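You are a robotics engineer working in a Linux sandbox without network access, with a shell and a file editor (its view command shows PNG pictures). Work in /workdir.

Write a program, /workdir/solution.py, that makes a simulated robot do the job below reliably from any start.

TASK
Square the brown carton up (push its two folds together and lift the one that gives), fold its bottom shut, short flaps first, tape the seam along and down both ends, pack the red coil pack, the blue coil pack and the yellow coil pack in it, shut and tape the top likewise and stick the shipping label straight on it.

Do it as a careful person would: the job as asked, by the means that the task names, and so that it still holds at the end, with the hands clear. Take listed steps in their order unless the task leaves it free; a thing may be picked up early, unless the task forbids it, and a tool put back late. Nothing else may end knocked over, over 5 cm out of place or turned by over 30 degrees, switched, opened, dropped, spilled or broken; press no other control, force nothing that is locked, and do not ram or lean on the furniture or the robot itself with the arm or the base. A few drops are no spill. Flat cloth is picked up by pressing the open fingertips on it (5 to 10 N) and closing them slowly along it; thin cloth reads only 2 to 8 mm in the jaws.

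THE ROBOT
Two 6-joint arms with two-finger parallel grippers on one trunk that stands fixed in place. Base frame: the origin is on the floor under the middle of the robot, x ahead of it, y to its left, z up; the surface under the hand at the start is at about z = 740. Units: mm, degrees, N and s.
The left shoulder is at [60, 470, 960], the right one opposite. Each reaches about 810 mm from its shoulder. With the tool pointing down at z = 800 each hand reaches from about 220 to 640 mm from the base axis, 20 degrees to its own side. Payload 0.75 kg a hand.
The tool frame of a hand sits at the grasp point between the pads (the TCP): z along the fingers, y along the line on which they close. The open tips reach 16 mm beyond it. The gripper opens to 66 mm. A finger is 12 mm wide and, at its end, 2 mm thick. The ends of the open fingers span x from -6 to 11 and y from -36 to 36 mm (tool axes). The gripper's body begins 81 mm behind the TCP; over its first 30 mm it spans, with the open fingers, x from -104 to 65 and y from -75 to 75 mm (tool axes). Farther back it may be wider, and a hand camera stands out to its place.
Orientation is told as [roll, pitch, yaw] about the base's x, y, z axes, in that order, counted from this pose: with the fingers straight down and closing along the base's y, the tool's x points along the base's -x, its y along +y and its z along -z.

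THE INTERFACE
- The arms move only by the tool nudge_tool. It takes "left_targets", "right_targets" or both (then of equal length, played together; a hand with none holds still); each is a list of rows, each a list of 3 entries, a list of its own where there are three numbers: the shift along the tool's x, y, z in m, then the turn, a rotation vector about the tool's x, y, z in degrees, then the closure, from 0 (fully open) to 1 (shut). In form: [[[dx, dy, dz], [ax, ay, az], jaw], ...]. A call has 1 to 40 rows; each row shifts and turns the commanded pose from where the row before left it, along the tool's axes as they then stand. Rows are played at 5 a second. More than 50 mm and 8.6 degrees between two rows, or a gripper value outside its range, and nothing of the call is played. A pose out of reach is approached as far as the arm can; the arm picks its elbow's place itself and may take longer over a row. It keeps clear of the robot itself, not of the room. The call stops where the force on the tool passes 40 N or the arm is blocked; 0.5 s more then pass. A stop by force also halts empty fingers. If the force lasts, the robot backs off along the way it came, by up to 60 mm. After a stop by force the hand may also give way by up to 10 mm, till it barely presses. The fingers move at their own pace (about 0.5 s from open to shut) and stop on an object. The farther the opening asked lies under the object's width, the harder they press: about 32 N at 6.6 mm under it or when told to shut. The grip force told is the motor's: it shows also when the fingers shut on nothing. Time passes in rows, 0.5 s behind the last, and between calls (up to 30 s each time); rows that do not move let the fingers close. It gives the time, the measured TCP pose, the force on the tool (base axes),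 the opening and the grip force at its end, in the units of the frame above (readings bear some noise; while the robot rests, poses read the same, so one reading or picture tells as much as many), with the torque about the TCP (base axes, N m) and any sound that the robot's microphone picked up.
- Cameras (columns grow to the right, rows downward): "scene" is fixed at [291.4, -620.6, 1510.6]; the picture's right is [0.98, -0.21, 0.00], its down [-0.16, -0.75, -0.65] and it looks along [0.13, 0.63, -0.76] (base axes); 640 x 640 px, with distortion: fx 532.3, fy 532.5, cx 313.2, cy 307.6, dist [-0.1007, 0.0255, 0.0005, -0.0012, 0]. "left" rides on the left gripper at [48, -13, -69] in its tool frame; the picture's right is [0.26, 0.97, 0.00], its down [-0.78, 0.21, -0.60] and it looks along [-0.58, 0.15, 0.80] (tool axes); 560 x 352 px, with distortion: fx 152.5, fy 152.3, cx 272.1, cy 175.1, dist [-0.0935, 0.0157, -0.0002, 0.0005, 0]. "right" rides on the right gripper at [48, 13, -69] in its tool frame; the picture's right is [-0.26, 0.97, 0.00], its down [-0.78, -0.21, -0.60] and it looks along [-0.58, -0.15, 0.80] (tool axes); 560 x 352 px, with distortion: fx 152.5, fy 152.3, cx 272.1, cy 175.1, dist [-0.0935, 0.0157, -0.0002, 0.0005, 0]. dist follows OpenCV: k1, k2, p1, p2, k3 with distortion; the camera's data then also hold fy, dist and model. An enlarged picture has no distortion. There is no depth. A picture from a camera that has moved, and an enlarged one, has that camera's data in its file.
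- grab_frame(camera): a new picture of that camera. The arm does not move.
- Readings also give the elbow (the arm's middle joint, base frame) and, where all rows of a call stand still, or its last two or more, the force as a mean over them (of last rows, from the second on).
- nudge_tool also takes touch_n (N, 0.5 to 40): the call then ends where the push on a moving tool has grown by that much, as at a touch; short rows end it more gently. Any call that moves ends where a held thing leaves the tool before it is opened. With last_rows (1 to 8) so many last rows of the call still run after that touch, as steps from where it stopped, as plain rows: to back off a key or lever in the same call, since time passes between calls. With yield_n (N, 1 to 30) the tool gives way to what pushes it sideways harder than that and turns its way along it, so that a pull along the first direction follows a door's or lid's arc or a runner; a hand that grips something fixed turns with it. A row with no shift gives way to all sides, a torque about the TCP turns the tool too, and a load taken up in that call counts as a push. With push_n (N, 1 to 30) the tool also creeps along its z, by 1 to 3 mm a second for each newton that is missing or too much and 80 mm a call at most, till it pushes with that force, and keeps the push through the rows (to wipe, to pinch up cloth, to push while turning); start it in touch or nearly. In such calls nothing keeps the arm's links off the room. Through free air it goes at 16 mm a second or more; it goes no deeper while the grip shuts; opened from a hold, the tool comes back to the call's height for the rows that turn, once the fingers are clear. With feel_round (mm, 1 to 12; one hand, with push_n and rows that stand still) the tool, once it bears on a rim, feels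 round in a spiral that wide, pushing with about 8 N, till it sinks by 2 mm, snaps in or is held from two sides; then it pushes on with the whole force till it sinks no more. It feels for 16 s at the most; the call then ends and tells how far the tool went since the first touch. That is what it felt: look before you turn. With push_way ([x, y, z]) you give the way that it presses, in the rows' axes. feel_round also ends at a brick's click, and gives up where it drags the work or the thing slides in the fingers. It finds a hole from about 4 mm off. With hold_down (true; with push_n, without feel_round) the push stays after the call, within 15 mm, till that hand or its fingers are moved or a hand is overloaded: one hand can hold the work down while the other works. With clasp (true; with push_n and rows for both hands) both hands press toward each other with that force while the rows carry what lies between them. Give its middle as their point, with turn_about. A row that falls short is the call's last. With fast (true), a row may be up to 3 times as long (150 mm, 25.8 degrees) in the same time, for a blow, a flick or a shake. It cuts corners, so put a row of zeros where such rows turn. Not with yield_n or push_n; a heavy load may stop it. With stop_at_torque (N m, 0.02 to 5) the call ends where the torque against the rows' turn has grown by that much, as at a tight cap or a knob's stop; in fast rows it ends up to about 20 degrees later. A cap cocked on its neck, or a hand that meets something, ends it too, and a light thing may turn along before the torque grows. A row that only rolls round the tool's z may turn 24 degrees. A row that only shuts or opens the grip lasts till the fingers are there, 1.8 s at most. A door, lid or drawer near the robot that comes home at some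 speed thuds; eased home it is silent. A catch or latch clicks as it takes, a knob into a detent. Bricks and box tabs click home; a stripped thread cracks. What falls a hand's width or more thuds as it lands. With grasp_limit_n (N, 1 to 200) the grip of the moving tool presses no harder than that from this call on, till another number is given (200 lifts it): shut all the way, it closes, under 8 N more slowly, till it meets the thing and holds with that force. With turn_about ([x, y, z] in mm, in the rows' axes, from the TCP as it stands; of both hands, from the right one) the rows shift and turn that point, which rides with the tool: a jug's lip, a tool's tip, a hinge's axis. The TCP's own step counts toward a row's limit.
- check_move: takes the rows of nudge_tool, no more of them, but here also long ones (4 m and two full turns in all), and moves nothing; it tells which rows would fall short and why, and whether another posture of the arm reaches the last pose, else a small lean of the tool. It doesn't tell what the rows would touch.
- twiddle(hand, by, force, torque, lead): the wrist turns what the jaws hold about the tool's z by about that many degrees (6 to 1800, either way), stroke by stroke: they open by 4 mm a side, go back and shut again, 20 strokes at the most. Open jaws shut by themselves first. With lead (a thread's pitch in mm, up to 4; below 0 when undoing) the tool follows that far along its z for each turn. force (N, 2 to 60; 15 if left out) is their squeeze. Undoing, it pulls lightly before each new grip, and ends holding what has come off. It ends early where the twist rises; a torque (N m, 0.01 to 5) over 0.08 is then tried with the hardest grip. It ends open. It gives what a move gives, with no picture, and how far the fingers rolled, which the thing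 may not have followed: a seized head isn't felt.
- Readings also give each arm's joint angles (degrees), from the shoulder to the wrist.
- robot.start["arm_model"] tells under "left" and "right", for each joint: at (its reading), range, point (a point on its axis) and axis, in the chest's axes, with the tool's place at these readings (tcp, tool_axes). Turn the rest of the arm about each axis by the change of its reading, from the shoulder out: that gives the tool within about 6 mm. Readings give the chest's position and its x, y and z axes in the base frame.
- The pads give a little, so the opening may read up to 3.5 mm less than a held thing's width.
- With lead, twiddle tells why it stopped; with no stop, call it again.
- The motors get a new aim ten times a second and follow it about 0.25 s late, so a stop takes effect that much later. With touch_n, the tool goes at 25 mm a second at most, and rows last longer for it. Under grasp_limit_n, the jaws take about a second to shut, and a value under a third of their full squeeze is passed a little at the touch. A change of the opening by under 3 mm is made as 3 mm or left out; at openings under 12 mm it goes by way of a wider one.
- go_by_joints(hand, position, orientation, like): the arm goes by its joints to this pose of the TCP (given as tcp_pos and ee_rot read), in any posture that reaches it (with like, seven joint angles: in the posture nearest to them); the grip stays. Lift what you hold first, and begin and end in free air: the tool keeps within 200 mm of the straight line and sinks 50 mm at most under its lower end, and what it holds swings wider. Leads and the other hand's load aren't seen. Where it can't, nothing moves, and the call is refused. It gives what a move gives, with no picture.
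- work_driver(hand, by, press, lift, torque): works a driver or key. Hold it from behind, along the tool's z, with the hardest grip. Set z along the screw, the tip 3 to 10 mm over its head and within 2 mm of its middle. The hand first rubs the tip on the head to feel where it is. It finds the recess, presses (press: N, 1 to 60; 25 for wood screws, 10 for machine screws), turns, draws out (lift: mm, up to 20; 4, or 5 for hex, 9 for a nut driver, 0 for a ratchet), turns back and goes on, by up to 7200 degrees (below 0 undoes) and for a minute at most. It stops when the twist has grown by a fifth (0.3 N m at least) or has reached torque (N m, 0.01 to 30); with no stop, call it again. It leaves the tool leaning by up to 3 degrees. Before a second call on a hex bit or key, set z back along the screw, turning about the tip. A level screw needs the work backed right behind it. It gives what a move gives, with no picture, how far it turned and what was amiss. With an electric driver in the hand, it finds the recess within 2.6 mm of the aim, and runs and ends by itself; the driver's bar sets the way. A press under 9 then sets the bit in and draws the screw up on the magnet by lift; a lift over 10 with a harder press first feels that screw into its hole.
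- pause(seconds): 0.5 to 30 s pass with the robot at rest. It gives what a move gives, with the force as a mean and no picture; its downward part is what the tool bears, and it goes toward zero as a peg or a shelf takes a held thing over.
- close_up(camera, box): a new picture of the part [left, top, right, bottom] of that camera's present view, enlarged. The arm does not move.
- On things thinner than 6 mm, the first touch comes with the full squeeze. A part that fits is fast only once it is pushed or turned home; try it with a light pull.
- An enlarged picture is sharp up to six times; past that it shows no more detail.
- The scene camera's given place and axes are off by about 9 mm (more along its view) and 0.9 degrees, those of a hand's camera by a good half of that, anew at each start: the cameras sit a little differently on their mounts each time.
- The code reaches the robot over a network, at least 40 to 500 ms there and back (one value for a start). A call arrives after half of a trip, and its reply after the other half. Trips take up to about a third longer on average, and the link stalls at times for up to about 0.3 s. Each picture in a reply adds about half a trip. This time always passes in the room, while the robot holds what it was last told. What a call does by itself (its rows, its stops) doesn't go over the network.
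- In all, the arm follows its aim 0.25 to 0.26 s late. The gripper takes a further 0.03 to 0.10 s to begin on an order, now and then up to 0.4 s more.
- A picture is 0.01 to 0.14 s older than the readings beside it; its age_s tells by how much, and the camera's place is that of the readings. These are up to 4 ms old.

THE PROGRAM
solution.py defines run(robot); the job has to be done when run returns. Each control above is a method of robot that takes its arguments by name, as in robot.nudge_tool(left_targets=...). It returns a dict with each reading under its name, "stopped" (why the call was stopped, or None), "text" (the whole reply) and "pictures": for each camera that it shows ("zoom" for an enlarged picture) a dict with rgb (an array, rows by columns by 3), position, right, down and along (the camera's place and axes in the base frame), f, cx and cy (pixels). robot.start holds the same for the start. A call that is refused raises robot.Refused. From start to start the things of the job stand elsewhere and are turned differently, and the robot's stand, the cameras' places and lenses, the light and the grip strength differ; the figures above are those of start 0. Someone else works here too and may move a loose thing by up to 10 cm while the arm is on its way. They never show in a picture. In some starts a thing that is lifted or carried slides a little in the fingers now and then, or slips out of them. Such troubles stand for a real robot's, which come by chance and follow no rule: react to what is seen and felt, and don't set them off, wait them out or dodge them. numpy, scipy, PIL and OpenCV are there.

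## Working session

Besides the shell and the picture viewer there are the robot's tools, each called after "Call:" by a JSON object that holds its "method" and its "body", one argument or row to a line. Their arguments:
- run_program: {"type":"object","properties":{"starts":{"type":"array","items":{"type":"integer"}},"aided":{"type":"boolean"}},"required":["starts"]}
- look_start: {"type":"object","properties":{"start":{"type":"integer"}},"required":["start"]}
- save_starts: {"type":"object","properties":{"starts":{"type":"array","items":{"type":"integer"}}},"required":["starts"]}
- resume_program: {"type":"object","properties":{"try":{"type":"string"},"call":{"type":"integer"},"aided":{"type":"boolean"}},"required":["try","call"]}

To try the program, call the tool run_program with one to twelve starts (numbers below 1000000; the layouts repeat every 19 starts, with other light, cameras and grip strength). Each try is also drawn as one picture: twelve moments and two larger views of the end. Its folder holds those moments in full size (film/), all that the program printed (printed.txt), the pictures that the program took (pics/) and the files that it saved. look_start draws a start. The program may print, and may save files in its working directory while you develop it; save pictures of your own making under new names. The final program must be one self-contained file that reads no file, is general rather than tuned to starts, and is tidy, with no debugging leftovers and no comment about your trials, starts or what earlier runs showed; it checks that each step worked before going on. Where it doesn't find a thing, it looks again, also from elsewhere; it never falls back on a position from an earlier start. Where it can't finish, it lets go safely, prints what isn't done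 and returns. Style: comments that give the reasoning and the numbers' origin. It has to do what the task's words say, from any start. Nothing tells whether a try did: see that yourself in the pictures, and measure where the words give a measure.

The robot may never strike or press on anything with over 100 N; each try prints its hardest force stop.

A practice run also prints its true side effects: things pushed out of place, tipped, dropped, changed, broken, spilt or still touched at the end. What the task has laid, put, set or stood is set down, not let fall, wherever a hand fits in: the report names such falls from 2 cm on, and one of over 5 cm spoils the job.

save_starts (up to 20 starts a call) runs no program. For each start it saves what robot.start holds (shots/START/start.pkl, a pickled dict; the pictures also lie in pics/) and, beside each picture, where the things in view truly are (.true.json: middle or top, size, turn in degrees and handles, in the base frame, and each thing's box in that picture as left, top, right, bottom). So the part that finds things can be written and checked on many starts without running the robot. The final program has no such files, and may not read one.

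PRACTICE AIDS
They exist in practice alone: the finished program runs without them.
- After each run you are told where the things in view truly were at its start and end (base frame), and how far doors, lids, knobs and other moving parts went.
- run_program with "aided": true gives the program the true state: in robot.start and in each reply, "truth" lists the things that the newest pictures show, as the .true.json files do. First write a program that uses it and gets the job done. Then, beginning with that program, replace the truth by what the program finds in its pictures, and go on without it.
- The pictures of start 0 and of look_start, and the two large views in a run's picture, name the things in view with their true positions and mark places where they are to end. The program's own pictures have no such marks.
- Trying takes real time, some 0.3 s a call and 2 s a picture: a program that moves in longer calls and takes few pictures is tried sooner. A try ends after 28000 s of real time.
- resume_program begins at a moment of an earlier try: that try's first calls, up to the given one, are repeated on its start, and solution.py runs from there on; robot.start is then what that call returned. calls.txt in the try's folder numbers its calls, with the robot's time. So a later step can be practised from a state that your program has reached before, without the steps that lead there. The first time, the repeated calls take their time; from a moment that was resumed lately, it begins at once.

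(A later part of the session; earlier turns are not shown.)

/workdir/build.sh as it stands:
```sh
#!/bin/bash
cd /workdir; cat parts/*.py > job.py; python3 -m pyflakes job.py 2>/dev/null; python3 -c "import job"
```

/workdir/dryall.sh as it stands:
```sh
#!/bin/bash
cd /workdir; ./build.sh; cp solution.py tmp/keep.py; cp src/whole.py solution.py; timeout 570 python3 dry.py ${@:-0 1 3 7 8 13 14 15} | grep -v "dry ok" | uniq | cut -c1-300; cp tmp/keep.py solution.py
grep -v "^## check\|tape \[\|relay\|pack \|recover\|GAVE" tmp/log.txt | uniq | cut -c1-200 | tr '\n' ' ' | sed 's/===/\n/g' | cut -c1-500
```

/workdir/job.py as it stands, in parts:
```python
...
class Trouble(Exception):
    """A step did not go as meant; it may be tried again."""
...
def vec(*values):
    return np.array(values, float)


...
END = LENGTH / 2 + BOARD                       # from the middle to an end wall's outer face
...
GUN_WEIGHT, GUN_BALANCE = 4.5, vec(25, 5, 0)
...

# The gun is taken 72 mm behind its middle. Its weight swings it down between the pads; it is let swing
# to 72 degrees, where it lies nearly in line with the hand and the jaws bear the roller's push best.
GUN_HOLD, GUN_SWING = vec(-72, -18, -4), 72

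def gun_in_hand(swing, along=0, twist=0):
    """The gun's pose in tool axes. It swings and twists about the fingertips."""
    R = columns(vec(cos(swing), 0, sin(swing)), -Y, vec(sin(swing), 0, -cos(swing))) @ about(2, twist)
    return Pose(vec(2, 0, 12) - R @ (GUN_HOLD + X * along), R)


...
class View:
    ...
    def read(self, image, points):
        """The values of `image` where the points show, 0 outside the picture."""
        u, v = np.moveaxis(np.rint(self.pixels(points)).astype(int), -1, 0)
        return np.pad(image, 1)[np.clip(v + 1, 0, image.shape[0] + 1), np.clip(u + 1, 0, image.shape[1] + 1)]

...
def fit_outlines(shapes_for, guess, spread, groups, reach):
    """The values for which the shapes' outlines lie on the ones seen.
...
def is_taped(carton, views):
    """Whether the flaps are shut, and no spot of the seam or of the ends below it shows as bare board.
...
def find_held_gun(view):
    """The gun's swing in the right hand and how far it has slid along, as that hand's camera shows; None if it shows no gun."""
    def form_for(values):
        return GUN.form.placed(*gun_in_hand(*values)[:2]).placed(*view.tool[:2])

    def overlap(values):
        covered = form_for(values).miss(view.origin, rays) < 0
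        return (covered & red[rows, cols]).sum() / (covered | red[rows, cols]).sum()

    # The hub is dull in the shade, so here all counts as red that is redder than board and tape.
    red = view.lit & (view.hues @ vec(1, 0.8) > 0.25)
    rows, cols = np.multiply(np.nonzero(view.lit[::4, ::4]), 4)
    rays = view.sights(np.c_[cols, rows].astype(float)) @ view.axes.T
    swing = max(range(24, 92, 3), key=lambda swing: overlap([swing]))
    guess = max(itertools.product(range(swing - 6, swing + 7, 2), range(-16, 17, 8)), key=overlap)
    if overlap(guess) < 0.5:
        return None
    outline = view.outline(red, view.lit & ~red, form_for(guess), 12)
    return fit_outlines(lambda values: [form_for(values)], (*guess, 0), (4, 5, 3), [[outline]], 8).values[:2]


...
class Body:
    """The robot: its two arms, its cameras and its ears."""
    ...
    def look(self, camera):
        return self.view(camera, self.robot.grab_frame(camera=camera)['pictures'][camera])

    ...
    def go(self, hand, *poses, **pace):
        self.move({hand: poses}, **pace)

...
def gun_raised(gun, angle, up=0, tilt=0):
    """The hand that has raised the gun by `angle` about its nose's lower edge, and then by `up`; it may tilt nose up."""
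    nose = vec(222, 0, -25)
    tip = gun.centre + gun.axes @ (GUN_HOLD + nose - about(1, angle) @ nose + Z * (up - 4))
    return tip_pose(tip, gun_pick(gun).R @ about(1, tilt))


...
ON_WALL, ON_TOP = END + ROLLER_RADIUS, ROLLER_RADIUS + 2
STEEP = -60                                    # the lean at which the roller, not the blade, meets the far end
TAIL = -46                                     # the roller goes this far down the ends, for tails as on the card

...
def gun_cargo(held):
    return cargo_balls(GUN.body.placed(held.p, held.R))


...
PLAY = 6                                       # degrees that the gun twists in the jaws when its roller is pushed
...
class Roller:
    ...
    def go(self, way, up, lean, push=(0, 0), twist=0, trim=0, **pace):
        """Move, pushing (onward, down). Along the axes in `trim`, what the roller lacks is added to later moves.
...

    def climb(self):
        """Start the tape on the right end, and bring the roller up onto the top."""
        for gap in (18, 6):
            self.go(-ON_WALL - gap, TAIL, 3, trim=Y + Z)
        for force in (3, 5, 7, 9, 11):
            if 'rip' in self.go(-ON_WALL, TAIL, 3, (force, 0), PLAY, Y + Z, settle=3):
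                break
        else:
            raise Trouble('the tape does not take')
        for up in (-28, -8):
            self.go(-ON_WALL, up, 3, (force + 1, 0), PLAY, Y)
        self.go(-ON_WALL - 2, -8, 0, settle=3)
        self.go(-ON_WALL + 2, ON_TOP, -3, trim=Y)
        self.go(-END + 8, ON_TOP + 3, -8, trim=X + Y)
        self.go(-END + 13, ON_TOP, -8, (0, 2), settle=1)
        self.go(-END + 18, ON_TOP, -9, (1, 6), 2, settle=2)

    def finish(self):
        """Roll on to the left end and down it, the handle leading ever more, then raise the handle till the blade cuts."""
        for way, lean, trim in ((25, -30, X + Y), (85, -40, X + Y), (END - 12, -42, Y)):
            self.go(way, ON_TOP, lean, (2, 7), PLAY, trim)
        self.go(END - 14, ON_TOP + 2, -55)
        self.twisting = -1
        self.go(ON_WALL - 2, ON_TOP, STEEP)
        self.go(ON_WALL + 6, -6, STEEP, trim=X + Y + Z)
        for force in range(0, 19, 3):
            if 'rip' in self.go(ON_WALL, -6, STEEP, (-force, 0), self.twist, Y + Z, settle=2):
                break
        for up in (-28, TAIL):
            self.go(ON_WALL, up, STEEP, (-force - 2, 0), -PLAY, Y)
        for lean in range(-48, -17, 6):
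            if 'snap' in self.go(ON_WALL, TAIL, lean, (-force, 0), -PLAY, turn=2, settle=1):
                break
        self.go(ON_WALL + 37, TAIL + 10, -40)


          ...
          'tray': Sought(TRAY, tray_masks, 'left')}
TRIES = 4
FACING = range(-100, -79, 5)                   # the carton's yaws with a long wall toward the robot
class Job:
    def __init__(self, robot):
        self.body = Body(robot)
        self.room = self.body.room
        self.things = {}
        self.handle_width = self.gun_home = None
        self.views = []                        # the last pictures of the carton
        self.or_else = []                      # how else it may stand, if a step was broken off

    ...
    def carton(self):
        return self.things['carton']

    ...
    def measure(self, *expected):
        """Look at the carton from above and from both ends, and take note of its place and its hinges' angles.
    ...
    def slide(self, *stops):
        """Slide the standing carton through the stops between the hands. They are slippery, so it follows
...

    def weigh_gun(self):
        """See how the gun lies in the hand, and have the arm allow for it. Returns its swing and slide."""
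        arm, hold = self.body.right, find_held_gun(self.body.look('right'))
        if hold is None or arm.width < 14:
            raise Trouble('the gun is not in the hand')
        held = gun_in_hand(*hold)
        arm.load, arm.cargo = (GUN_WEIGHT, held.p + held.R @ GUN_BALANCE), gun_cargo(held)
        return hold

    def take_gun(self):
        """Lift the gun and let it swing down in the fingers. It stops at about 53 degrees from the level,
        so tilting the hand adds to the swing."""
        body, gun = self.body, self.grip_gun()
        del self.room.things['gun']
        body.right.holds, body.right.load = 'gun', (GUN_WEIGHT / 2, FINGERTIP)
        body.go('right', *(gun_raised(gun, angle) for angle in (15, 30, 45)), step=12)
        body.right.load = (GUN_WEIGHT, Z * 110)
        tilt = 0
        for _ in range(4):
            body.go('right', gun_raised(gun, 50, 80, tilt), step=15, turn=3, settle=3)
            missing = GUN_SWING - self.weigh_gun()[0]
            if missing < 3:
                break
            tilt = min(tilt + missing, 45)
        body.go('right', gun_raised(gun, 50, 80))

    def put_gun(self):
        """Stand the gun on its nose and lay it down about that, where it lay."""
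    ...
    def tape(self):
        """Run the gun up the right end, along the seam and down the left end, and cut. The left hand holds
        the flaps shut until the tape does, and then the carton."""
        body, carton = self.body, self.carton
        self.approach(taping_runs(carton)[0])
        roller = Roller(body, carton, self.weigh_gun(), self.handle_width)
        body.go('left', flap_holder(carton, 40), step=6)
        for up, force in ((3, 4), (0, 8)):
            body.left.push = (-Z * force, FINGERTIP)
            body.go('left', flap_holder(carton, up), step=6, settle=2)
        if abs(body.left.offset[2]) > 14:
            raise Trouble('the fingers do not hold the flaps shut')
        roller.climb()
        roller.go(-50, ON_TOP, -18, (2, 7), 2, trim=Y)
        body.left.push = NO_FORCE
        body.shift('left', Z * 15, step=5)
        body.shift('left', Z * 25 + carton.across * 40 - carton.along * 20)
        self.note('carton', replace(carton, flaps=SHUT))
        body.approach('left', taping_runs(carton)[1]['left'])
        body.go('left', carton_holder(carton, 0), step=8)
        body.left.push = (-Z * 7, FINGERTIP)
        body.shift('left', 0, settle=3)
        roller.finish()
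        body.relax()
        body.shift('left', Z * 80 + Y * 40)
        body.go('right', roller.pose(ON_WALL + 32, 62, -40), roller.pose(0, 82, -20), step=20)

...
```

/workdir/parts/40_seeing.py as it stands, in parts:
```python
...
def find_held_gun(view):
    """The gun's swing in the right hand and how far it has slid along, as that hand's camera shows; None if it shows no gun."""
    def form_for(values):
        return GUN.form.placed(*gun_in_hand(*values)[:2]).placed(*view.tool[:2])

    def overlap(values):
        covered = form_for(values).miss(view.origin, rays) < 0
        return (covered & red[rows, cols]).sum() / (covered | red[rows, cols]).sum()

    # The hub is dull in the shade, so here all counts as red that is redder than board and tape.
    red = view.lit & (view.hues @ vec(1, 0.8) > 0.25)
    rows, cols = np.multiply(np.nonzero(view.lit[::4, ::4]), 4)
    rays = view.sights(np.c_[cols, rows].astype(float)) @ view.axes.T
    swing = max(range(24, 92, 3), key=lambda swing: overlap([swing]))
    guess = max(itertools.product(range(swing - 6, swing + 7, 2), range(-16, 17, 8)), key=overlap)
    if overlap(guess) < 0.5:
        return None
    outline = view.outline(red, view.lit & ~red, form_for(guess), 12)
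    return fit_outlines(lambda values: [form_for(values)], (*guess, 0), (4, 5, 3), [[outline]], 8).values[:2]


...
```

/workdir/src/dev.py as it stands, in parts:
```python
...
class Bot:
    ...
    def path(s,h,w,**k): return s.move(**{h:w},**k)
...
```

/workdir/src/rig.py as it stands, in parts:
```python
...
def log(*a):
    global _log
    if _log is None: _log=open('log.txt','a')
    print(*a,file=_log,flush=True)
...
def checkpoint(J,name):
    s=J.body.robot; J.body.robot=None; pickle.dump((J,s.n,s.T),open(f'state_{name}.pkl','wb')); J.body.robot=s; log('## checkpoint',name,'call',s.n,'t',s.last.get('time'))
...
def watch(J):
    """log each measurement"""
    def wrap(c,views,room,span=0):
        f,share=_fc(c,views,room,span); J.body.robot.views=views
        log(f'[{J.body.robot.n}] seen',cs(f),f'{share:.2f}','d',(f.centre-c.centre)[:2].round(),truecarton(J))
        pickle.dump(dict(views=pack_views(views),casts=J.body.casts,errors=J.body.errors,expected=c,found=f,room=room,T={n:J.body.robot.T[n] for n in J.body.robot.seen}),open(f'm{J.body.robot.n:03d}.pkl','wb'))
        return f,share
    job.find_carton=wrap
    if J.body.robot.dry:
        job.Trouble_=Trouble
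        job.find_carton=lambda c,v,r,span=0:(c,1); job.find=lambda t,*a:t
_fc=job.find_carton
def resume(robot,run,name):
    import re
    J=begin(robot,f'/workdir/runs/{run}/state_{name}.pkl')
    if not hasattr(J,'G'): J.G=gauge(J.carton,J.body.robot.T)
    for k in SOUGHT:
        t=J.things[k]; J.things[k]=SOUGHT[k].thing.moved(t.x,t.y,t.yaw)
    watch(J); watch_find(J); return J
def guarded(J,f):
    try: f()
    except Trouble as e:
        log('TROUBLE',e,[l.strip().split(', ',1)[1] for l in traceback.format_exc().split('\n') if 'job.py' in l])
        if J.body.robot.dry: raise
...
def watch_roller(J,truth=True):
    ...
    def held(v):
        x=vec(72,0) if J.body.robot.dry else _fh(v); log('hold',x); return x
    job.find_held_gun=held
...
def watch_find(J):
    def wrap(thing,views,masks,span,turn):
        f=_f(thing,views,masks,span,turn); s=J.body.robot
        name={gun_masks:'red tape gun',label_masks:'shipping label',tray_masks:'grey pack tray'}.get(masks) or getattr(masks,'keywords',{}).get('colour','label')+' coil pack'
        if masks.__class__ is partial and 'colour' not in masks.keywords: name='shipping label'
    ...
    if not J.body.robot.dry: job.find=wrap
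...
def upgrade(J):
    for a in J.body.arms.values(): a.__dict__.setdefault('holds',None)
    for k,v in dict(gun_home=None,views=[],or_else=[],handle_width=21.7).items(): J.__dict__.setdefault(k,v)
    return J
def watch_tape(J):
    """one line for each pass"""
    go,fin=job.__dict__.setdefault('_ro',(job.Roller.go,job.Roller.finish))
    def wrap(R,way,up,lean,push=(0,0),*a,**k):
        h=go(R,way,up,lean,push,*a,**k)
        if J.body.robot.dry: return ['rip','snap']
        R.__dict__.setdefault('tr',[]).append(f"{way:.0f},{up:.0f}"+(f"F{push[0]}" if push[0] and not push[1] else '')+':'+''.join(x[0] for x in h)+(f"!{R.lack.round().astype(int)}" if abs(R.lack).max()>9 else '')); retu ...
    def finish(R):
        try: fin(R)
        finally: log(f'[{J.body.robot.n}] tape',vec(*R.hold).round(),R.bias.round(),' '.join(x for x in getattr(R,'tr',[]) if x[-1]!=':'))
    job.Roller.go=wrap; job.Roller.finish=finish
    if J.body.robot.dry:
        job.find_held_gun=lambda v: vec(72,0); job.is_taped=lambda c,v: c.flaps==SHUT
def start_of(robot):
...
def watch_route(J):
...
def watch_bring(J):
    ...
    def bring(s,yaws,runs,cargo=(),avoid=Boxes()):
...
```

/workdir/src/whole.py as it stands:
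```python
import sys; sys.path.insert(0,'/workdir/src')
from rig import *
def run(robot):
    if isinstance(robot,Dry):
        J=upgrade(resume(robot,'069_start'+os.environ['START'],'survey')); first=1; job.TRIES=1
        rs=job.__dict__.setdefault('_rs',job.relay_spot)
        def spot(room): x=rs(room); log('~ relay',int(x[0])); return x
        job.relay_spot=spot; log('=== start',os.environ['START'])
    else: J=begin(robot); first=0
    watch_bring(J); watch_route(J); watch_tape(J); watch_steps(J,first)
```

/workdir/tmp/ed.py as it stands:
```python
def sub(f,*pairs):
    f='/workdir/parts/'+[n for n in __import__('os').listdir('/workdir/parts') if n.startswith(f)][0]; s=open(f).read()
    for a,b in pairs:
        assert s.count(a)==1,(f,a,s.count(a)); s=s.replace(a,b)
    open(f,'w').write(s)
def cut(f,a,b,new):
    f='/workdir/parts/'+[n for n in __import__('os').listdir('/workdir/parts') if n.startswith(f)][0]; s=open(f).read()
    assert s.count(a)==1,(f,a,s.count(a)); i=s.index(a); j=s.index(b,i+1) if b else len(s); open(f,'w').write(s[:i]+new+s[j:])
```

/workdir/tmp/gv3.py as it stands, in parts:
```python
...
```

View /workdir/tmp/z.png

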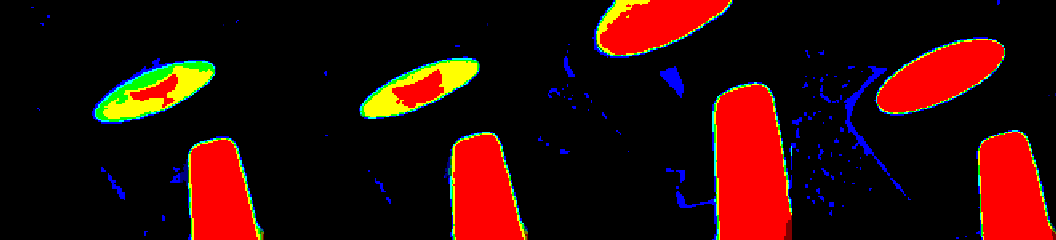

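```bash
cd /workdir && sed -i 's/(view.hues @ vec(1, 0.8) > 0.25)/(view.hues @ vec(1, 0.8) > 0.11)/' parts/40_seeing.py && ./build.sh && python3 tmp/gv3.py 085_start3:787,789,283; cat tmp/tv.py; grep -h "tape \[" runs/085_start7/log.txt; python3 tmp/tv.py 085_start3:303 085_start3:638 085_start7:284
```

```text
787 [69.7  3.3] 0.5; 789 [69.7  3.4] 0.4; 283 [69.7 -0.9] 0.4; """tv.py RUN N.. : rectified top and end walls from the measure views"""
import sys; sys.path.insert(0,'/workdir/src')
from rig import *
def rect(v,c,o,a,b,A,B,img=None):
    P=c.point(*o)+A[None,:,None]*(c.point(*a)-c.centre)+B[:,None,None]*(c.point(*b)-c.centre)
    uv=v.pixels(P).astype(np.float32); return cv2.remap(v.rgb if img is None else img,uv[...,0],uv[...,1],cv2.INTER_LINEAR)
if __name__=='__main__':
  rows=[]
  for arg in sys.argv[1:]:
    r,n=arg.split(':'); d=sorted(glob.glob(f'/workdir/runs/{r}*'))[0]
    D=pickle.load(open(f'{d}/m{int(n):03d}.pkl','rb')); V=unpack_views(D['views'],D['casts'],D['errors']); c=D['found']
    B=np.arange(85,-85,-1.); A=np.arange(-115,115,1.); H=np.arange(0,100,1.)
    def strip(f):
        return np.hstack([np.clip(rect(V[2],c,(-END,0,TOP),(0,0,-1),(0,1,0),H[::-1],B,f(V[2]))*f.k,0,255).astype(np.uint8),rect(V[0],c,(0,0,TOP),(1,0,0),(0,1,0),A,B,f(V[0])),np.clip(rect(V[1],c,(END,0,TOP),(0,0,-1),(0,1,0),H,B,f(V[1]))*f.k,0,255).astype(np.uint8)])
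    f=lambda v:v.rgb; f.k=2.
    g=lambda v:np.repeat(np.clip((-v.hues[...,1]+v.hues[...,0])*150,0,255).astype(np.uint8)[...,None],3,2); g.k=1.
    rows.append(np.hstack([strip(f),strip(g)]))
  cv2.imwrite('/workdir/tmp/z.png',cv2.resize(np.vstack(rows),None,fx=1.3,fy=1.3)[...,::-1])
[266] tape [51. -2.] [ 1.  3. -7.] -146,-46:![  3  -2 -12] -128,-46F3:r -128,-28F4:r -128,-8F4:r -101,16:r -96,16:r -50,16:r 25,16:rrrr![10  2  1] 85,16:rrrr 102,16:r 134,-6:![-9  0  5] 128,-6F-12:r![9 3 7] 128,-46F-14:r 128,-46F-12:s 165,-36:![-22  -5  11]
```

View /workdir/tmp/z.png

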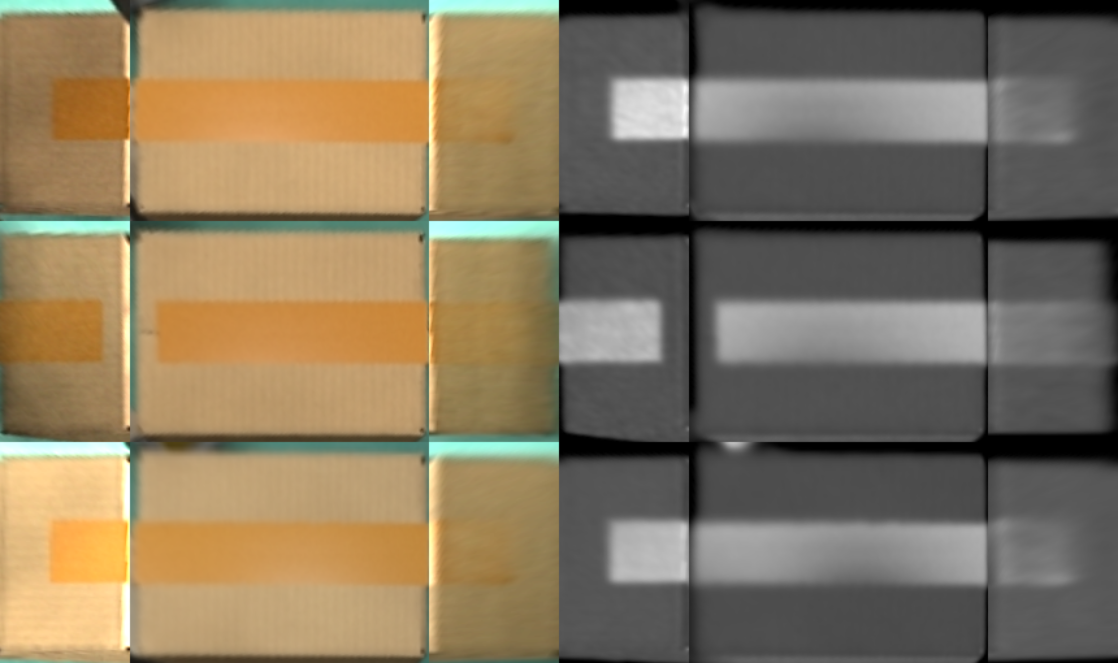

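```bash
cd /workdir && python3 - <<'EOF'
import sys; sys.path.insert(0,'/workdir/tmp')
from ed import *
cut('75','    def climb(self):',None,'''    def press(self, way, up, lean, forces, twist=None):
        """Raise the push on a wall till a rip is heard. Returns the force."""
        for force in forces:
            if 'rip' in self.go(way, up, lean, (force, 0), twist or self.twist, Y + Z, settle=3):
                break
        return force

    def climb(self, most):
        """Start the tape on the right end, pushing with `most` at the most, and bring the roller up onto the top."""
        for gap in (18, 6):
            self.go(-ON_WALL - gap, TAIL, 3, trim=Y + Z)
        force = self.press(-ON_WALL, TAIL, 3, range(3, most + 1, 2), PLAY)
        for up in (-29, -10):
            force = self.press(-ON_WALL, up, 3, np.minimum((force + 1, force + 3), most), PLAY) - 1
        self.go(-ON_WALL - 2, -8, 0, settle=3)
        self.go(-ON_WALL + 2, ON_TOP, -3, trim=Y)
        self.go(-END + 8, ON_TOP + 3, -8, trim=X + Y)
        self.go(-END + 13, ON_TOP, -8, (0, 2), settle=1)
        self.go(-END + 18, ON_TOP, -9, (1, 6), 2, settle=2)

    def finish(self, most):
        """Roll on to the left end and down it, the handle leading ever more, then raise the handle till the blade cuts."""
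        for way, lean in ((25, -30), (70, -38), (82, -40)):
            self.go(way, ON_TOP, lean, (2, 7), PLAY, X + Y)
        # The top's last rip comes 19 mm before its end, and tells better than the readings how far the roller is.
        for way in range(88, 113, 4):
            if 'rip' in self.go(way, ON_TOP, -42, (2, 7), PLAY, Y) and way > 88:
                break
        self.go(way + 3, ON_TOP, -42, (2, 7), PLAY, Y)
        self.go(END - 14, ON_TOP + 2, -55)
        self.twisting = -1
        self.go(ON_WALL - 2, ON_TOP, STEEP)
        self.go(ON_WALL + 6, -6, STEEP, trim=X + Y + Z)
        force = self.press(ON_WALL, -6, STEEP, range(0, -most - 8, -3))
        for up in (-28, TAIL):
            self.go(ON_WALL, up, STEEP, (force - 2, 0), -PLAY, Y)
        for lean in range(-48, -17, 6):
            if 'snap' in self.go(ON_WALL, TAIL, lean, (force, 0), -PLAY, turn=2, settle=1):
                break
        self.go(ON_WALL + 37, TAIL + 10, -40)


''')
sub('80',("        roller.climb()\n","""        # No rip is heard where there is tape already, so a second strip is laid with a modest force.
        most = 7 if min(carton.flaps[2:]) > 78 else 11
        roller.climb(most)
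"""),("roller.finish()","roller.finish(most)"))
s=open('/workdir/src/rig.py').read().replace("def finish(R):\n        try: fin(R)","def finish(R,most):\n        try: fin(R,most)"); open('/workdir/src/rig.py','w').write(s)
EOF
./build.sh; cat > solution.py <<'EOF'
import sys; sys.path.insert(0,'/workdir/src')
from rig import *
def run(robot):
    J=resume(robot,'085_start3','s14'); watch_bring(J); watch_route(J); watch_roller(J)
    guarded(J,J.seal); checkpoint(J,'s15')
    def again():
        J.take_gun(); J.tape(); J.put_gun(); log(is_taped(J.measure(),J.views))
    guarded(J,again)
EOF
```

```text
(no output)
```

Call:
{"method": "resume_program", "body": {
  "try": "085_start3",
  "call": 539,
  "aided": true
}}

```text
start 3: the program ran to its end; ended at 1606 s after 244 calls; force stops 0; side effects: none; picture: runs/092_start3/film.png
truly, at the start (base frame, mm): red coil pack middle [395.0, 283.0, 766.0], turned -102.0 degrees; brown carton inside top [404.0, -73.0, 818.0], turned -113.0 degrees; blue coil pack middle [375.0, 197.0, 766.0], turned -104.0 degrees; yellow coil pack middle [354.0, 112.0, 766.0], turned -101.0 degrees; shipping label middle [590.0, -368.0, 815.0], turned -100.0 degrees; grey pack tray middle [375.0, 197.0, 747.0], turned -103.0 degrees; brown carton back bottom flap middle [305.0, -194.0, 751.0], turned to 0.0 degrees (shut 90.0, open 0.0); brown carton right bottom flap middle [295.0, -228.0, 744.0], turned to -0.0 degrees (shut 90.0, open 0.0); brown carton back wall middle [387.0, -229.0, 751.0], turned to 178.0 degrees (shut 90.0, open 0.0); brown carton left bottom flap middle [381.0, -25.0, 748.0], turned to 0.0 degrees (shut 90.0, open 0.0); brown carton right wall middle [374.0, -261.0, 744.0],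 turned to 2.0 degrees (shut 90.0, open 0.0); brown carton front bottom flap middle [363.0, -56.0, 742.0], turned to 0.0 degrees (shut 90.0, open 0.0); brown carton back top flap middle [469.0, -263.0, 751.0], turned to 0.0 degrees (shut 90.0, open 0.0); brown carton left wall middle [459.0, -58.0, 748.0], turned to 2.0 degrees (shut 90.0, open 0.0); brown carton right top flap middle [452.0, -294.0, 744.0], turned to -0.0 degrees (shut 90.0, open 0.0); brown carton front top flap middle [527.0, -125.0, 742.0], turned to 0.0 degrees (shut 90.0, open 0.0)
truly, at the end (base frame, mm): brown carton middle [443.0, -120.0, 792.0], turned -41.0 degrees; shipping label middle [590.0, -368.0, 815.0], turned -100.0 degrees; brown carton left top flap middle [337.0, -130.0, 839.0], turned to 90.0 degrees (shut 90.0, open 0.0); brown carton right top flap middle [449.0, -227.0, 839.0], turned to 90.0 degrees (shut 90.0, open 0.0); brown carton left wall middle [308.0, -106.0, 792.0], turned to 89.6 degrees (shut 90.0, open 0.0); brown carton back top flap middle [368.0, -208.0, 843.0], turned to 90.1 degrees (shut 90.0, open 0.0); brown carton right wall middle [478.0, -252.0, 792.0], turned to 89.6 degrees (shut 90.0, open 0.0); brown carton front top flap middle [418.0, -149.0, 843.0], turned to 90.3 degrees (shut 90.0, open 0.0); brown carton back wall middle [343.0, -237.0, 792.0], turned to 90.4 degrees (shut 90.0, open 0.0); label feeder middle [616.0, -372.0, 777.0], turned -100.0 degrees; red tape gun middle [355.0, -577.0, 769.0], turned -54.0 degrees; grey pack tray middle [375.0, 197.0, 747.0], turned -103.0 degrees
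truly, parts that move: brown carton back bottom flap turns from 90 (shut) to 0 (open) degrees: 0 at the start, -0.5 to 90.3 on the way, 90 at the end; brown carton right bottom flap turns from 90 (shut) to 0 (open) degrees: -0 at the start, -0 to 125.8 on the way, 89.7 at the end; brown carton back wall turns from 90 (shut) to 0 (open) degrees: 178 at the start, 45 to 178 on the way, 90.4 at the end; brown carton left bottom flap turns from 90 (shut) to 0 (open) degrees: 0 at the start, 0 to 126.7 on the way, 89.7 at the end; brown carton right wall turns from 90 (shut) to 0 (open) degrees: 2 at the start, 2 to 135 on the way, 89.6 at the end; brown carton front bottom flap turns from 90 (shut) to 0 (open) degrees: 0 at the start, -1.3 to 90.3 on the way, 90 at the end; brown carton back top flap turns from 90 (shut) to 0 (open) degrees: 0 at the start, -0.8 to 90.3 on the way, 90.1 at the end; brown carton left wall turns from 90 (shut) to 0 (open) degrees: 2 at the start, 2 to 135 on the way, 89.6 at the end
```

```bash
cd /workdir && sed 's/^\[[0-9]*\] //; s/  */ /g; s/\[ /[/g; s/lean //; s/carton/c/' runs/092*/log.txt | cut -c1-150; tail -5 runs/092*/printed.txt
```

```text
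seen (391.9,-175.6) -40.2 w90 f[84 85 44 43] 0.98 d [0. 2.] true [393.2 -175.9 792. ] -40.4 lt87 rt87 bt44 Ft45 lw90
~ tapi 392,-176,-40 8
find red tape gun 130 (354,-571,-54) [-1. -0.2 0.8]
hold [55. 6.7]
hold [63.4 6.6]
hold [63.4 6.3]
hold [63.4 6.3]
hold [66.5 1.5]
-146 -46 3 F(0, 0) lack[5 -5 -13] tw0.0 b[0 -3 -9] f[-12 17 0] true [-151 2 -35] 3 c [-1 154 0] 
-134 -46 3 F(0, 0) lack[7 -1 -3] tw0.0 b[0 -4 -11] f[-12 16 -1] true [-138 0 -44] 3 c [-1 154 0] 
-128 -46 3 F(3, 0) lack[-3 2 -2] tw2.9 b[0 -3 -12] f[0 -5 -4] true [-130 -1 -47] 4 c [-1 154 0] 
-128 -46 3 F(5, 0) lack[1 0 2] tw4.8 b[0 -2 -11] f[1 -10 -6] true [-130 -1 -50] 4 c [-1 154 0] rip
heard [' snap']
-128 -29 3 F(np.int64(6), 0) lack[-1 1 3] tw4.8 b[0 -2 -9] f[-6 -1 -12] true [-130 -2 -35] 4 c [-1 154 0] snap rip
-128 -10 3 F(np.int64(6), 0) lack[-1 0 -1] tw4.8 b[0 -2 -10] f[-7 0 -12] true [-130 -1 -12] 4 c [-1 154 0] rip
-130 -8 0 F(0, 0) lack[6 -1 -1] tw0.0 b[0 -2 -10] f[-9 14 1] true [-137 -1 -11] -0 c [-1 154 0] 
-126 16 -3 F(0, 0) lack[6 0 -2] tw0.0 b[0 -2 -10] f[-2 2 -12] true [-133 0 15] -3 c [-1 154 0] 
-106 19 -8 F(0, 0) lack[5 -1 -3] tw0.0 b[3 -3 -10] f[-8 17 1] true [-112 0 18] -8 c [-1 154 0] 
-101 16 -8 F(0, 2) lack[7 -1 -3] tw0.0 b[3 -3 -10] f[-7 13 7] true [-110 1 16] -9 c [-1 154 0] rip
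-96 16 -9 F(1, 6) lack[-5 -1 -3] tw0.0 b[3 -3 -10] f[-6 10 14] true [-91 -1 16] -7 c [-1 154 0] rip
-50 16 -18 F(2, 7) lack[13 -2 -2] tw4.8 b[3 -4 -10] f[-4 10 14] true [-64 0 16] -21 c [-1 154 0] rip
25 16 -30 F(2, 7) lack[2 -1 -1] tw4.8 b[5 -5 -10] f[-7 -9 8] true [20 -2 17] -30 c [-1 154 0] rip rip rip rip rip
70 16 -38 F(2, 7) lack[4 -1 -2] tw6.0 b[7 -5 -10] f[-8 -8 5] true [66 -1 16] -38 c [-1 154 0] rip rip
82 16 -40 F(2, 7) lack[3 0 -2] tw6.0 b[10 -5 -10] f[-10 -9 6] true [78 -4 17] -41 c [-1 154 0] rip
88 16 -42 F(2, 7) lack[-2 1 -2] tw6.0 b[10 -4 -10] f[-7 -7 8] true [90 -7 16] -42 c [-1 154 0] 
92 16 -42 F(2, 7) lack[0 1 -2] tw6.0 b[10 -4 -10] f[-9 -10 6] true [91 -5 16] -42 c [-1 154 0] 
96 16 -42 F(2, 7) lack[0 0 -2] tw6.0 b[10 -4 -10] f[-11 -10 6] true [96 -4 16] -42 c [-1 154 0] rip
99 16 -42 F(2, 7) lack[-1 0 -2] tw6.0 b[10 -4 -10] f[-10 -10 5] true [98 -3 17] -43 c [-1 154 0] 
100 18 -55 F(0, 0) lack[-7 3 -1] tw0.0 b[10 -4 -10] f[-9 -8 -4] true [105 -7 16] -53 c [-1 154 0] 
126 16 -60 F(0, 0) lack[-8 3 1] tw-0.0 b[10 -4 -10] f[-16 -13 -5] true [134 -7 10] -57 c [-1 154 0] 
134 -6 -60 F(0, 0) lack[-9 3 0] tw-0.0 b[4 -2 -10] f[-15 -13 -4] true [141 -9 -10] -58 c [-1 154 0] 
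128 -6 -60 F(0, 0) lack[-3 1 0] tw-0.0 b[4 -2 -9] f[18 14 -6] true [131 -5 -12] -57 c [-1 154 0] 
128 -6 -60 F(-3, 0) lack[1 -1 -2] tw-0.0 b[4 -3 -11] f[6 4 -8] true [127 -4 -10] -58 c [-1 154 0] 
128 -6 -60 F(-6, 0) lack[2 2 4] tw-1.4 b[4 -1 -8] f[15 12 -7] true [127 -8 -17] -56 c [-1 154 0] 
128 -6 -60 F(-9, 0) lack[2 2 5] tw-4.8 b[4 0 -4] f[-11 -14 -5] true [126 0 -17] -56 c [-1 154 0] rip
128 -28 -60 F(-11, 0) lack[0 -1 -6] tw-6.0 b[4 -1 -4] f[-2 -9 -1] true [127 0 -27] -59 c [-1 154 0] 
128 -46 -60 F(-11, 0) lack[0 -2 -7] tw-6.0 b[4 -2 -4] f[13 3 2] true [128 1 -46] -59 c [-1 154 0] rip
heard [' snap', ' snap']
128 -46 -48 F(-9, 0) lack[2 2 -7] tw-6.0 b[4 -2 -4] f[21 14 -7] true [126 -4 -44] -47 c [-1 154 0] snap rip snap rip
165 -36 -40 F(0, 0) lack[-20 0 0] tw-4.8 b[4 -2 -4] f[4 3 -10] true [187 -1 -42] -32 c [-1 154 0] 
heard [' snap']
hold [67.1 -2.7]
find red tape gun 130 (355,-574,-54) [-1.4 -0.9 -0.1]
seen (392.7,-175.5) -40.5 w89 f[90 90 80 89] 0.91 d [1. 0.] true [393.2 -175.9 792. ] -40.4 lt90 rt90 bt90 Ft90 lw90
## checkpoint s15 call 671 t None
find red tape gun 130 (355,-574,-54) [-1.1 -0.2 -0.3]
hold [54.6 3.7]
hold [62.8 2.9]
hold [62.8 2.7]
hold [62.8 2.6]
hold [62.9 3. ]
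-146 -46 3 F(0, 0) lack[7 -4 -14] tw0.0 b[0 -3 -9] f[-11 16 -1] true [-150 3 -32] 4 c [0 154 0] 
-134 -46 3 F(0, 0) lack[6 -2 -2] tw0.0 b[0 -4 -11] f[-12 15 -2] true [-138 1 -43] 4 c [0 154 0] 
-128 -46 3 F(3, 0) lack[-4 1 -1] tw2.9 b[0 -3 -12] f[7 -12 -9] true [-130 -2 -47] 4 c [0 154 0] rip
-128 -29 3 F(np.int64(4), 0) lack[1 2 2] tw4.8 b[0 -2 -10] f[-3 -2 -12] true [-130 -2 -32] 4 c [0 154 0] rip
-128 -10 3 F(np.int64(4), 0) lack[1 1 1] tw4.8 b[0 -2 -10] f[-6 1 -12] true [-130 0 -12] 5 c [0 154 0] rip
-130 -8 0 F(0, 0) lack[5 -2 -2] tw0.0 b[0 -2 -10] f[-10 16 0] true [-134 2 -7] 1 c [0 154 0] 
-126 16 -3 F(0, 0) lack[5 -1 -1] tw0.0 b[0 -2 -10] f[-2 3 -12] true [-133 0 14] -3 c [0 154 0] 
-106 19 -8 F(0, 0) lack[5 -3 -2] tw0.0 b[3 -4 -10] f[-8 15 1] true [-114 2 19] -8 c [0 154 0] 
-101 16 -8 F(0, 2) lack[4 1 -2] tw0.0 b[3 -4 -10] f[-7 14 7] true [-106 -1 16] -8 c [0 154 0] rip
-96 16 -9 F(1, 6) lack[-5 0 -2] tw0.0 b[3 -4 -10] f[-5 6 10] true [-93 -1 16] -7 c [0 154 0] rip
-50 16 -18 F(2, 7) lack[11 0 -1] tw4.8 b[3 -4 -10] f[-4 10 14] true [-62 -3 16] -21 c [0 154 0] rip
25 16 -30 F(2, 7) lack[2 -2 0] tw4.8 b[5 -5 -10] f[-6 -9 7] true [20 -4 17] -30 c [0 154 0] rip rip rip rip rip
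70 16 -38 F(2, 7) lack[5 1 -2] tw6.0 b[8 -5 -10] f[-8 -7 7] true [66 -5 16] -38 c [0 154 0] rip rip
82 16 -40 F(2, 7) lack[1 1 -1] tw6.0 b[9 -4 -10] f[-10 -8 6] true [80 -5 16] -40 c [0 154 0] rip
88 16 -42 F(2, 7) lack[0 1 -1] tw6.0 b[9 -3 -10] f[-10 -9 5] true [88 -7 16] -42 c [0 154 0] 
92 16 -42 F(2, 7) lack[0 1 -1] tw6.0 b[9 -3 -10] f[-10 -9 6] true [92 -6 16] -42 c [0 154 0] 
96 16 -42 F(2, 7) lack[0 0 -1] tw6.0 b[9 -3 -10] f[-10 -10 6] true [94 -5 17] -43 c [0 154 0] rip
99 16 -42 F(2, 7) lack[0 0 -1] tw6.0 b[9 -3 -10] f[-11 -10 6] true [97 -5 17] -43 c [0 154 0] 
100 18 -55 F(0, 0) lack[-5 1 -1] tw0.0 b[9 -3 -10] f[-13 -12 -4] true [103 -8 16] -54 c [0 154 0] 
126 16 -60 F(0, 0) lack[-6 1 -1] tw-0.0 b[9 -3 -10] f[-16 -12 -6] true [131 -9 13] -58 c [0 154 0] 
134 -6 -60 F(0, 0) lack[-7 3 -2] tw-0.0 b[4 -1 -11] f[-15 -13 -3] true [142 -11 -10] -57 c [0 154 0] 
128 -6 -60 F(0, 0) lack[-3 1 0] tw-0.0 b[4 0 -11] f[18 14 -7] true [132 -8 -11] -57 c [0 154 0] 
128 -6 -60 F(-3, 0) lack[1 -1 -1] tw-0.0 b[4 -1 -12] f[-6 -5 -8] true [128 -7 -10] -57 c [0 154 0] 
128 -6 -60 F(-6, 0) lack[4 0 -2] tw-0.0 b[4 -1 -14] f[13 11 -4] true [127 -7 -12] -57 c [0 154 0] 
128 -6 -60 F(-9, 0) lack[5 -1 1] tw-1.4 b[4 -2 -13] f[8 4 -2] true [127 -3 -16] -55 c [0 154 0] 
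128 -6 -60 F(-12, 0) lack[2 3 12] tw-4.8 b[4 1 -5] f[-5 -9 -3] true [127 -6 -24] -56 c [0 154 0] rip
128 -28 -60 F(-14, 0) lack[1 0 -4] tw-6.0 b[4 1 -5] f[0 -12 -2] true [127 -8 -30] -59 c [0 154 0] 
128 -46 -60 F(-14, 0) lack[1 -1 -4] tw-6.0 b[4 0 -5] f[17 2 2] true [127 -5 -47] -59 c [0 154 0] rip
heard [' snap', ' snap']
128 -46 -48 F(-12, 0) lack[4 -1 -6] tw-6.0 b[4 0 -5] f[24 12 -6] true [126 -5 -46] -47 c [-1 154 0] snap rip snap rip
165 -36 -40 F(0, 0) lack[-23 -3 2] tw-6.0 b[4 0 -5] f[2 1 -12] true [190 -2 -41] -32 c [-1 154 0] 
heard [' snap']
hold [63.9 -3.9]
find red tape gun 130 (356,-575,-54) [-1.4 -0.5 -0.5]
seen (392.7,-175.6) -40.4 w90 f[90 90 79 91] 0.94 d [0. -0.] true [393.7 -176.4 792. ] -40.4 lt90 rt90 bt90 Ft90 lw90
True
```

```bash
cd /workdir && python3 - <<'EOF'
import sys; sys.path.insert(0,'/workdir/tmp')
from ed import *
sub('75',("def climb(self, most):","def climb(self):"),(", pushing with `most` at the most, and bring",", and bring"),("range(3, most + 1, 2)","range(3, 12, 2)"),("np.minimum((force + 1, force + 3), most)","(min(force + 1, 10), min(force + 3, 11))"),("def finish(self, most):","def finish(self):"),("range(0, -most - 8, -3)","range(0, -19, -3)"))
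sub('80',("""        # No rip is heard where there is tape already, so a second strip is laid with a modest force.
        most = 7 if min(carton.flaps[2:]) > 78 else 11
        roller.climb(most)
""","        roller.climb()\n"),("roller.finish(most)","roller.finish()"),("TRIES = 4","TRIES = 5"))
sub('70',("TAIL = -46 ","TAIL = -43 "))
sub('30',("taken 72 mm behind","taken 76 mm behind"),("vec(-72, -18, -4), 72","vec(-76, -18, -4), 72"))
sub('70',("nose = vec(222, 0, -25)","nose = vec(226, 0, -25)"))
cut('80','    def weigh_gun','    def take_gun','''    def weigh_gun(self):
        """See how the gun lies in the hand, and have the arm allow for it. Returns its swing and slide."""
        arm = self.body.right
        self.hold = find_held_gun(self.body.look('right')) or self.hold
        if arm.width < 10:
            raise Trouble('the gun is not in the hand')
        held = gun_in_hand(*self.hold)
        arm.load, arm.cargo = (GUN_WEIGHT, held.p + held.R @ GUN_BALANCE), gun_cargo(held)
        return self.hold

''')
sub('40',("    return fit_outlines(lambda values: [form_for(values)], (*guess, 0), (4, 5, 3), [[outline]], 8).values[:2]","    return tuple(fit_outlines(lambda values: [form_for(values)], (*guess, 0), (4, 5, 3), [[outline]], 8).values[:2])"))
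sub('80',("        self.handle_width = self.gun_home = None\n","        self.handle_width = self.gun_home = None\n        self.hold = (GUN_SWING, 0)             # how the gun last lay in the hand\n"))
s=open('/workdir/src/rig.py').read().replace("def finish(R,most):\n        try: fin(R,most)","def finish(R):\n        try: fin(R)").replace("job.find_held_gun=lambda v: vec(72,0)","job.find_held_gun=lambda v: (72,0)").replace("x=vec(72,0) if","x=(72,0) if").replace("handle_width=21.7)","handle_width=21.7,hold=(72,0))").replace("    watch(J); watch_find(J); return J","    watch(J); watch_find(J); return upgrade(J)")
s=s.replace("        job.Trouble_=Trouble\n","        job.Body.feel_down=lambda b,p:{h:np.zeros(3) for h in p}\n")
open('/workdir/src/rig.py','w').write(s)
EOF
./dryall.sh
```

```text
square the carton up: no clear way for the right arm

 start 0 ~ fold  11 ~ tapi 362,-184,-35 11 ~ <lam 345,-163,-85 22 ~ fold  12 ~ tapi 374,-229,-45 10 ~ labe 341,-75,-80 11 
 start 1 ~ fold  13 ~ tapi 372,-204,-40 8 ~ <lam 373,-171,-80 21 ~ fold  12 ~ tapi 400,-200,-40 16 ~ labe 376,-62,-80 22 
 start 3   route right [  0.  -0. 106.  31.  80. -30.] {} 20   route right [60. 39. 79. -1. 44.  2.] {'all': (-24, 2)} 20 [78] TROUBLE square the carton up: no clear way for the right arm ['square1780', 'place_flat_carton1771', 'approach1722', 'approach1093', 'travel1062', 'find_route821'] 
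 start 7   route right [ -1.   0. 106.  31.  81. -30.] {} 20   route right [58. 39. 79. -1. 44.  2.] {'all': (-25, 2)} 20 [69] TROUBLE square the carton up: no clear way for the right arm ['square1780', 'place_flat_carton1771', 'approach1722', 'approach1093', 'travel1062', 'find_route821'] 
 start 8 ~ fold  13 ~ tapi 372,-204,-40 8 ~ <lam 372,-128,-80 22 ~ fold 417,-92,-90 19 ~ fold  19 ~ tapi 394,-203,-40 16 ~ labe 377,-104,-80 22 
 start 13 ~ fold  11 ~ tapi 364,-189,-35 11 ~ <lam 346,-167,-85 21 ~ fold  13 ~ tapi 392,-144,-35 4 ~ labe 374,-119,-50 18 
 start 14 ~ fold  8 ~ tapi 398,-196,-40 4 ~ <lam 404,-193,-80 16 ~ fold 403,-161,-90 11 ~ fold  11 ~ tapi 426,-190,-40 14 ~ labe  15 
 start 15 ~ fold  10 ~ tapi 362,-184,-35 11 ~ <lam 345,-163,-85 22 ~ fold  13 ~ tapi 376,-226,-45 9 ~ labe 353,-98,-80 21 
```

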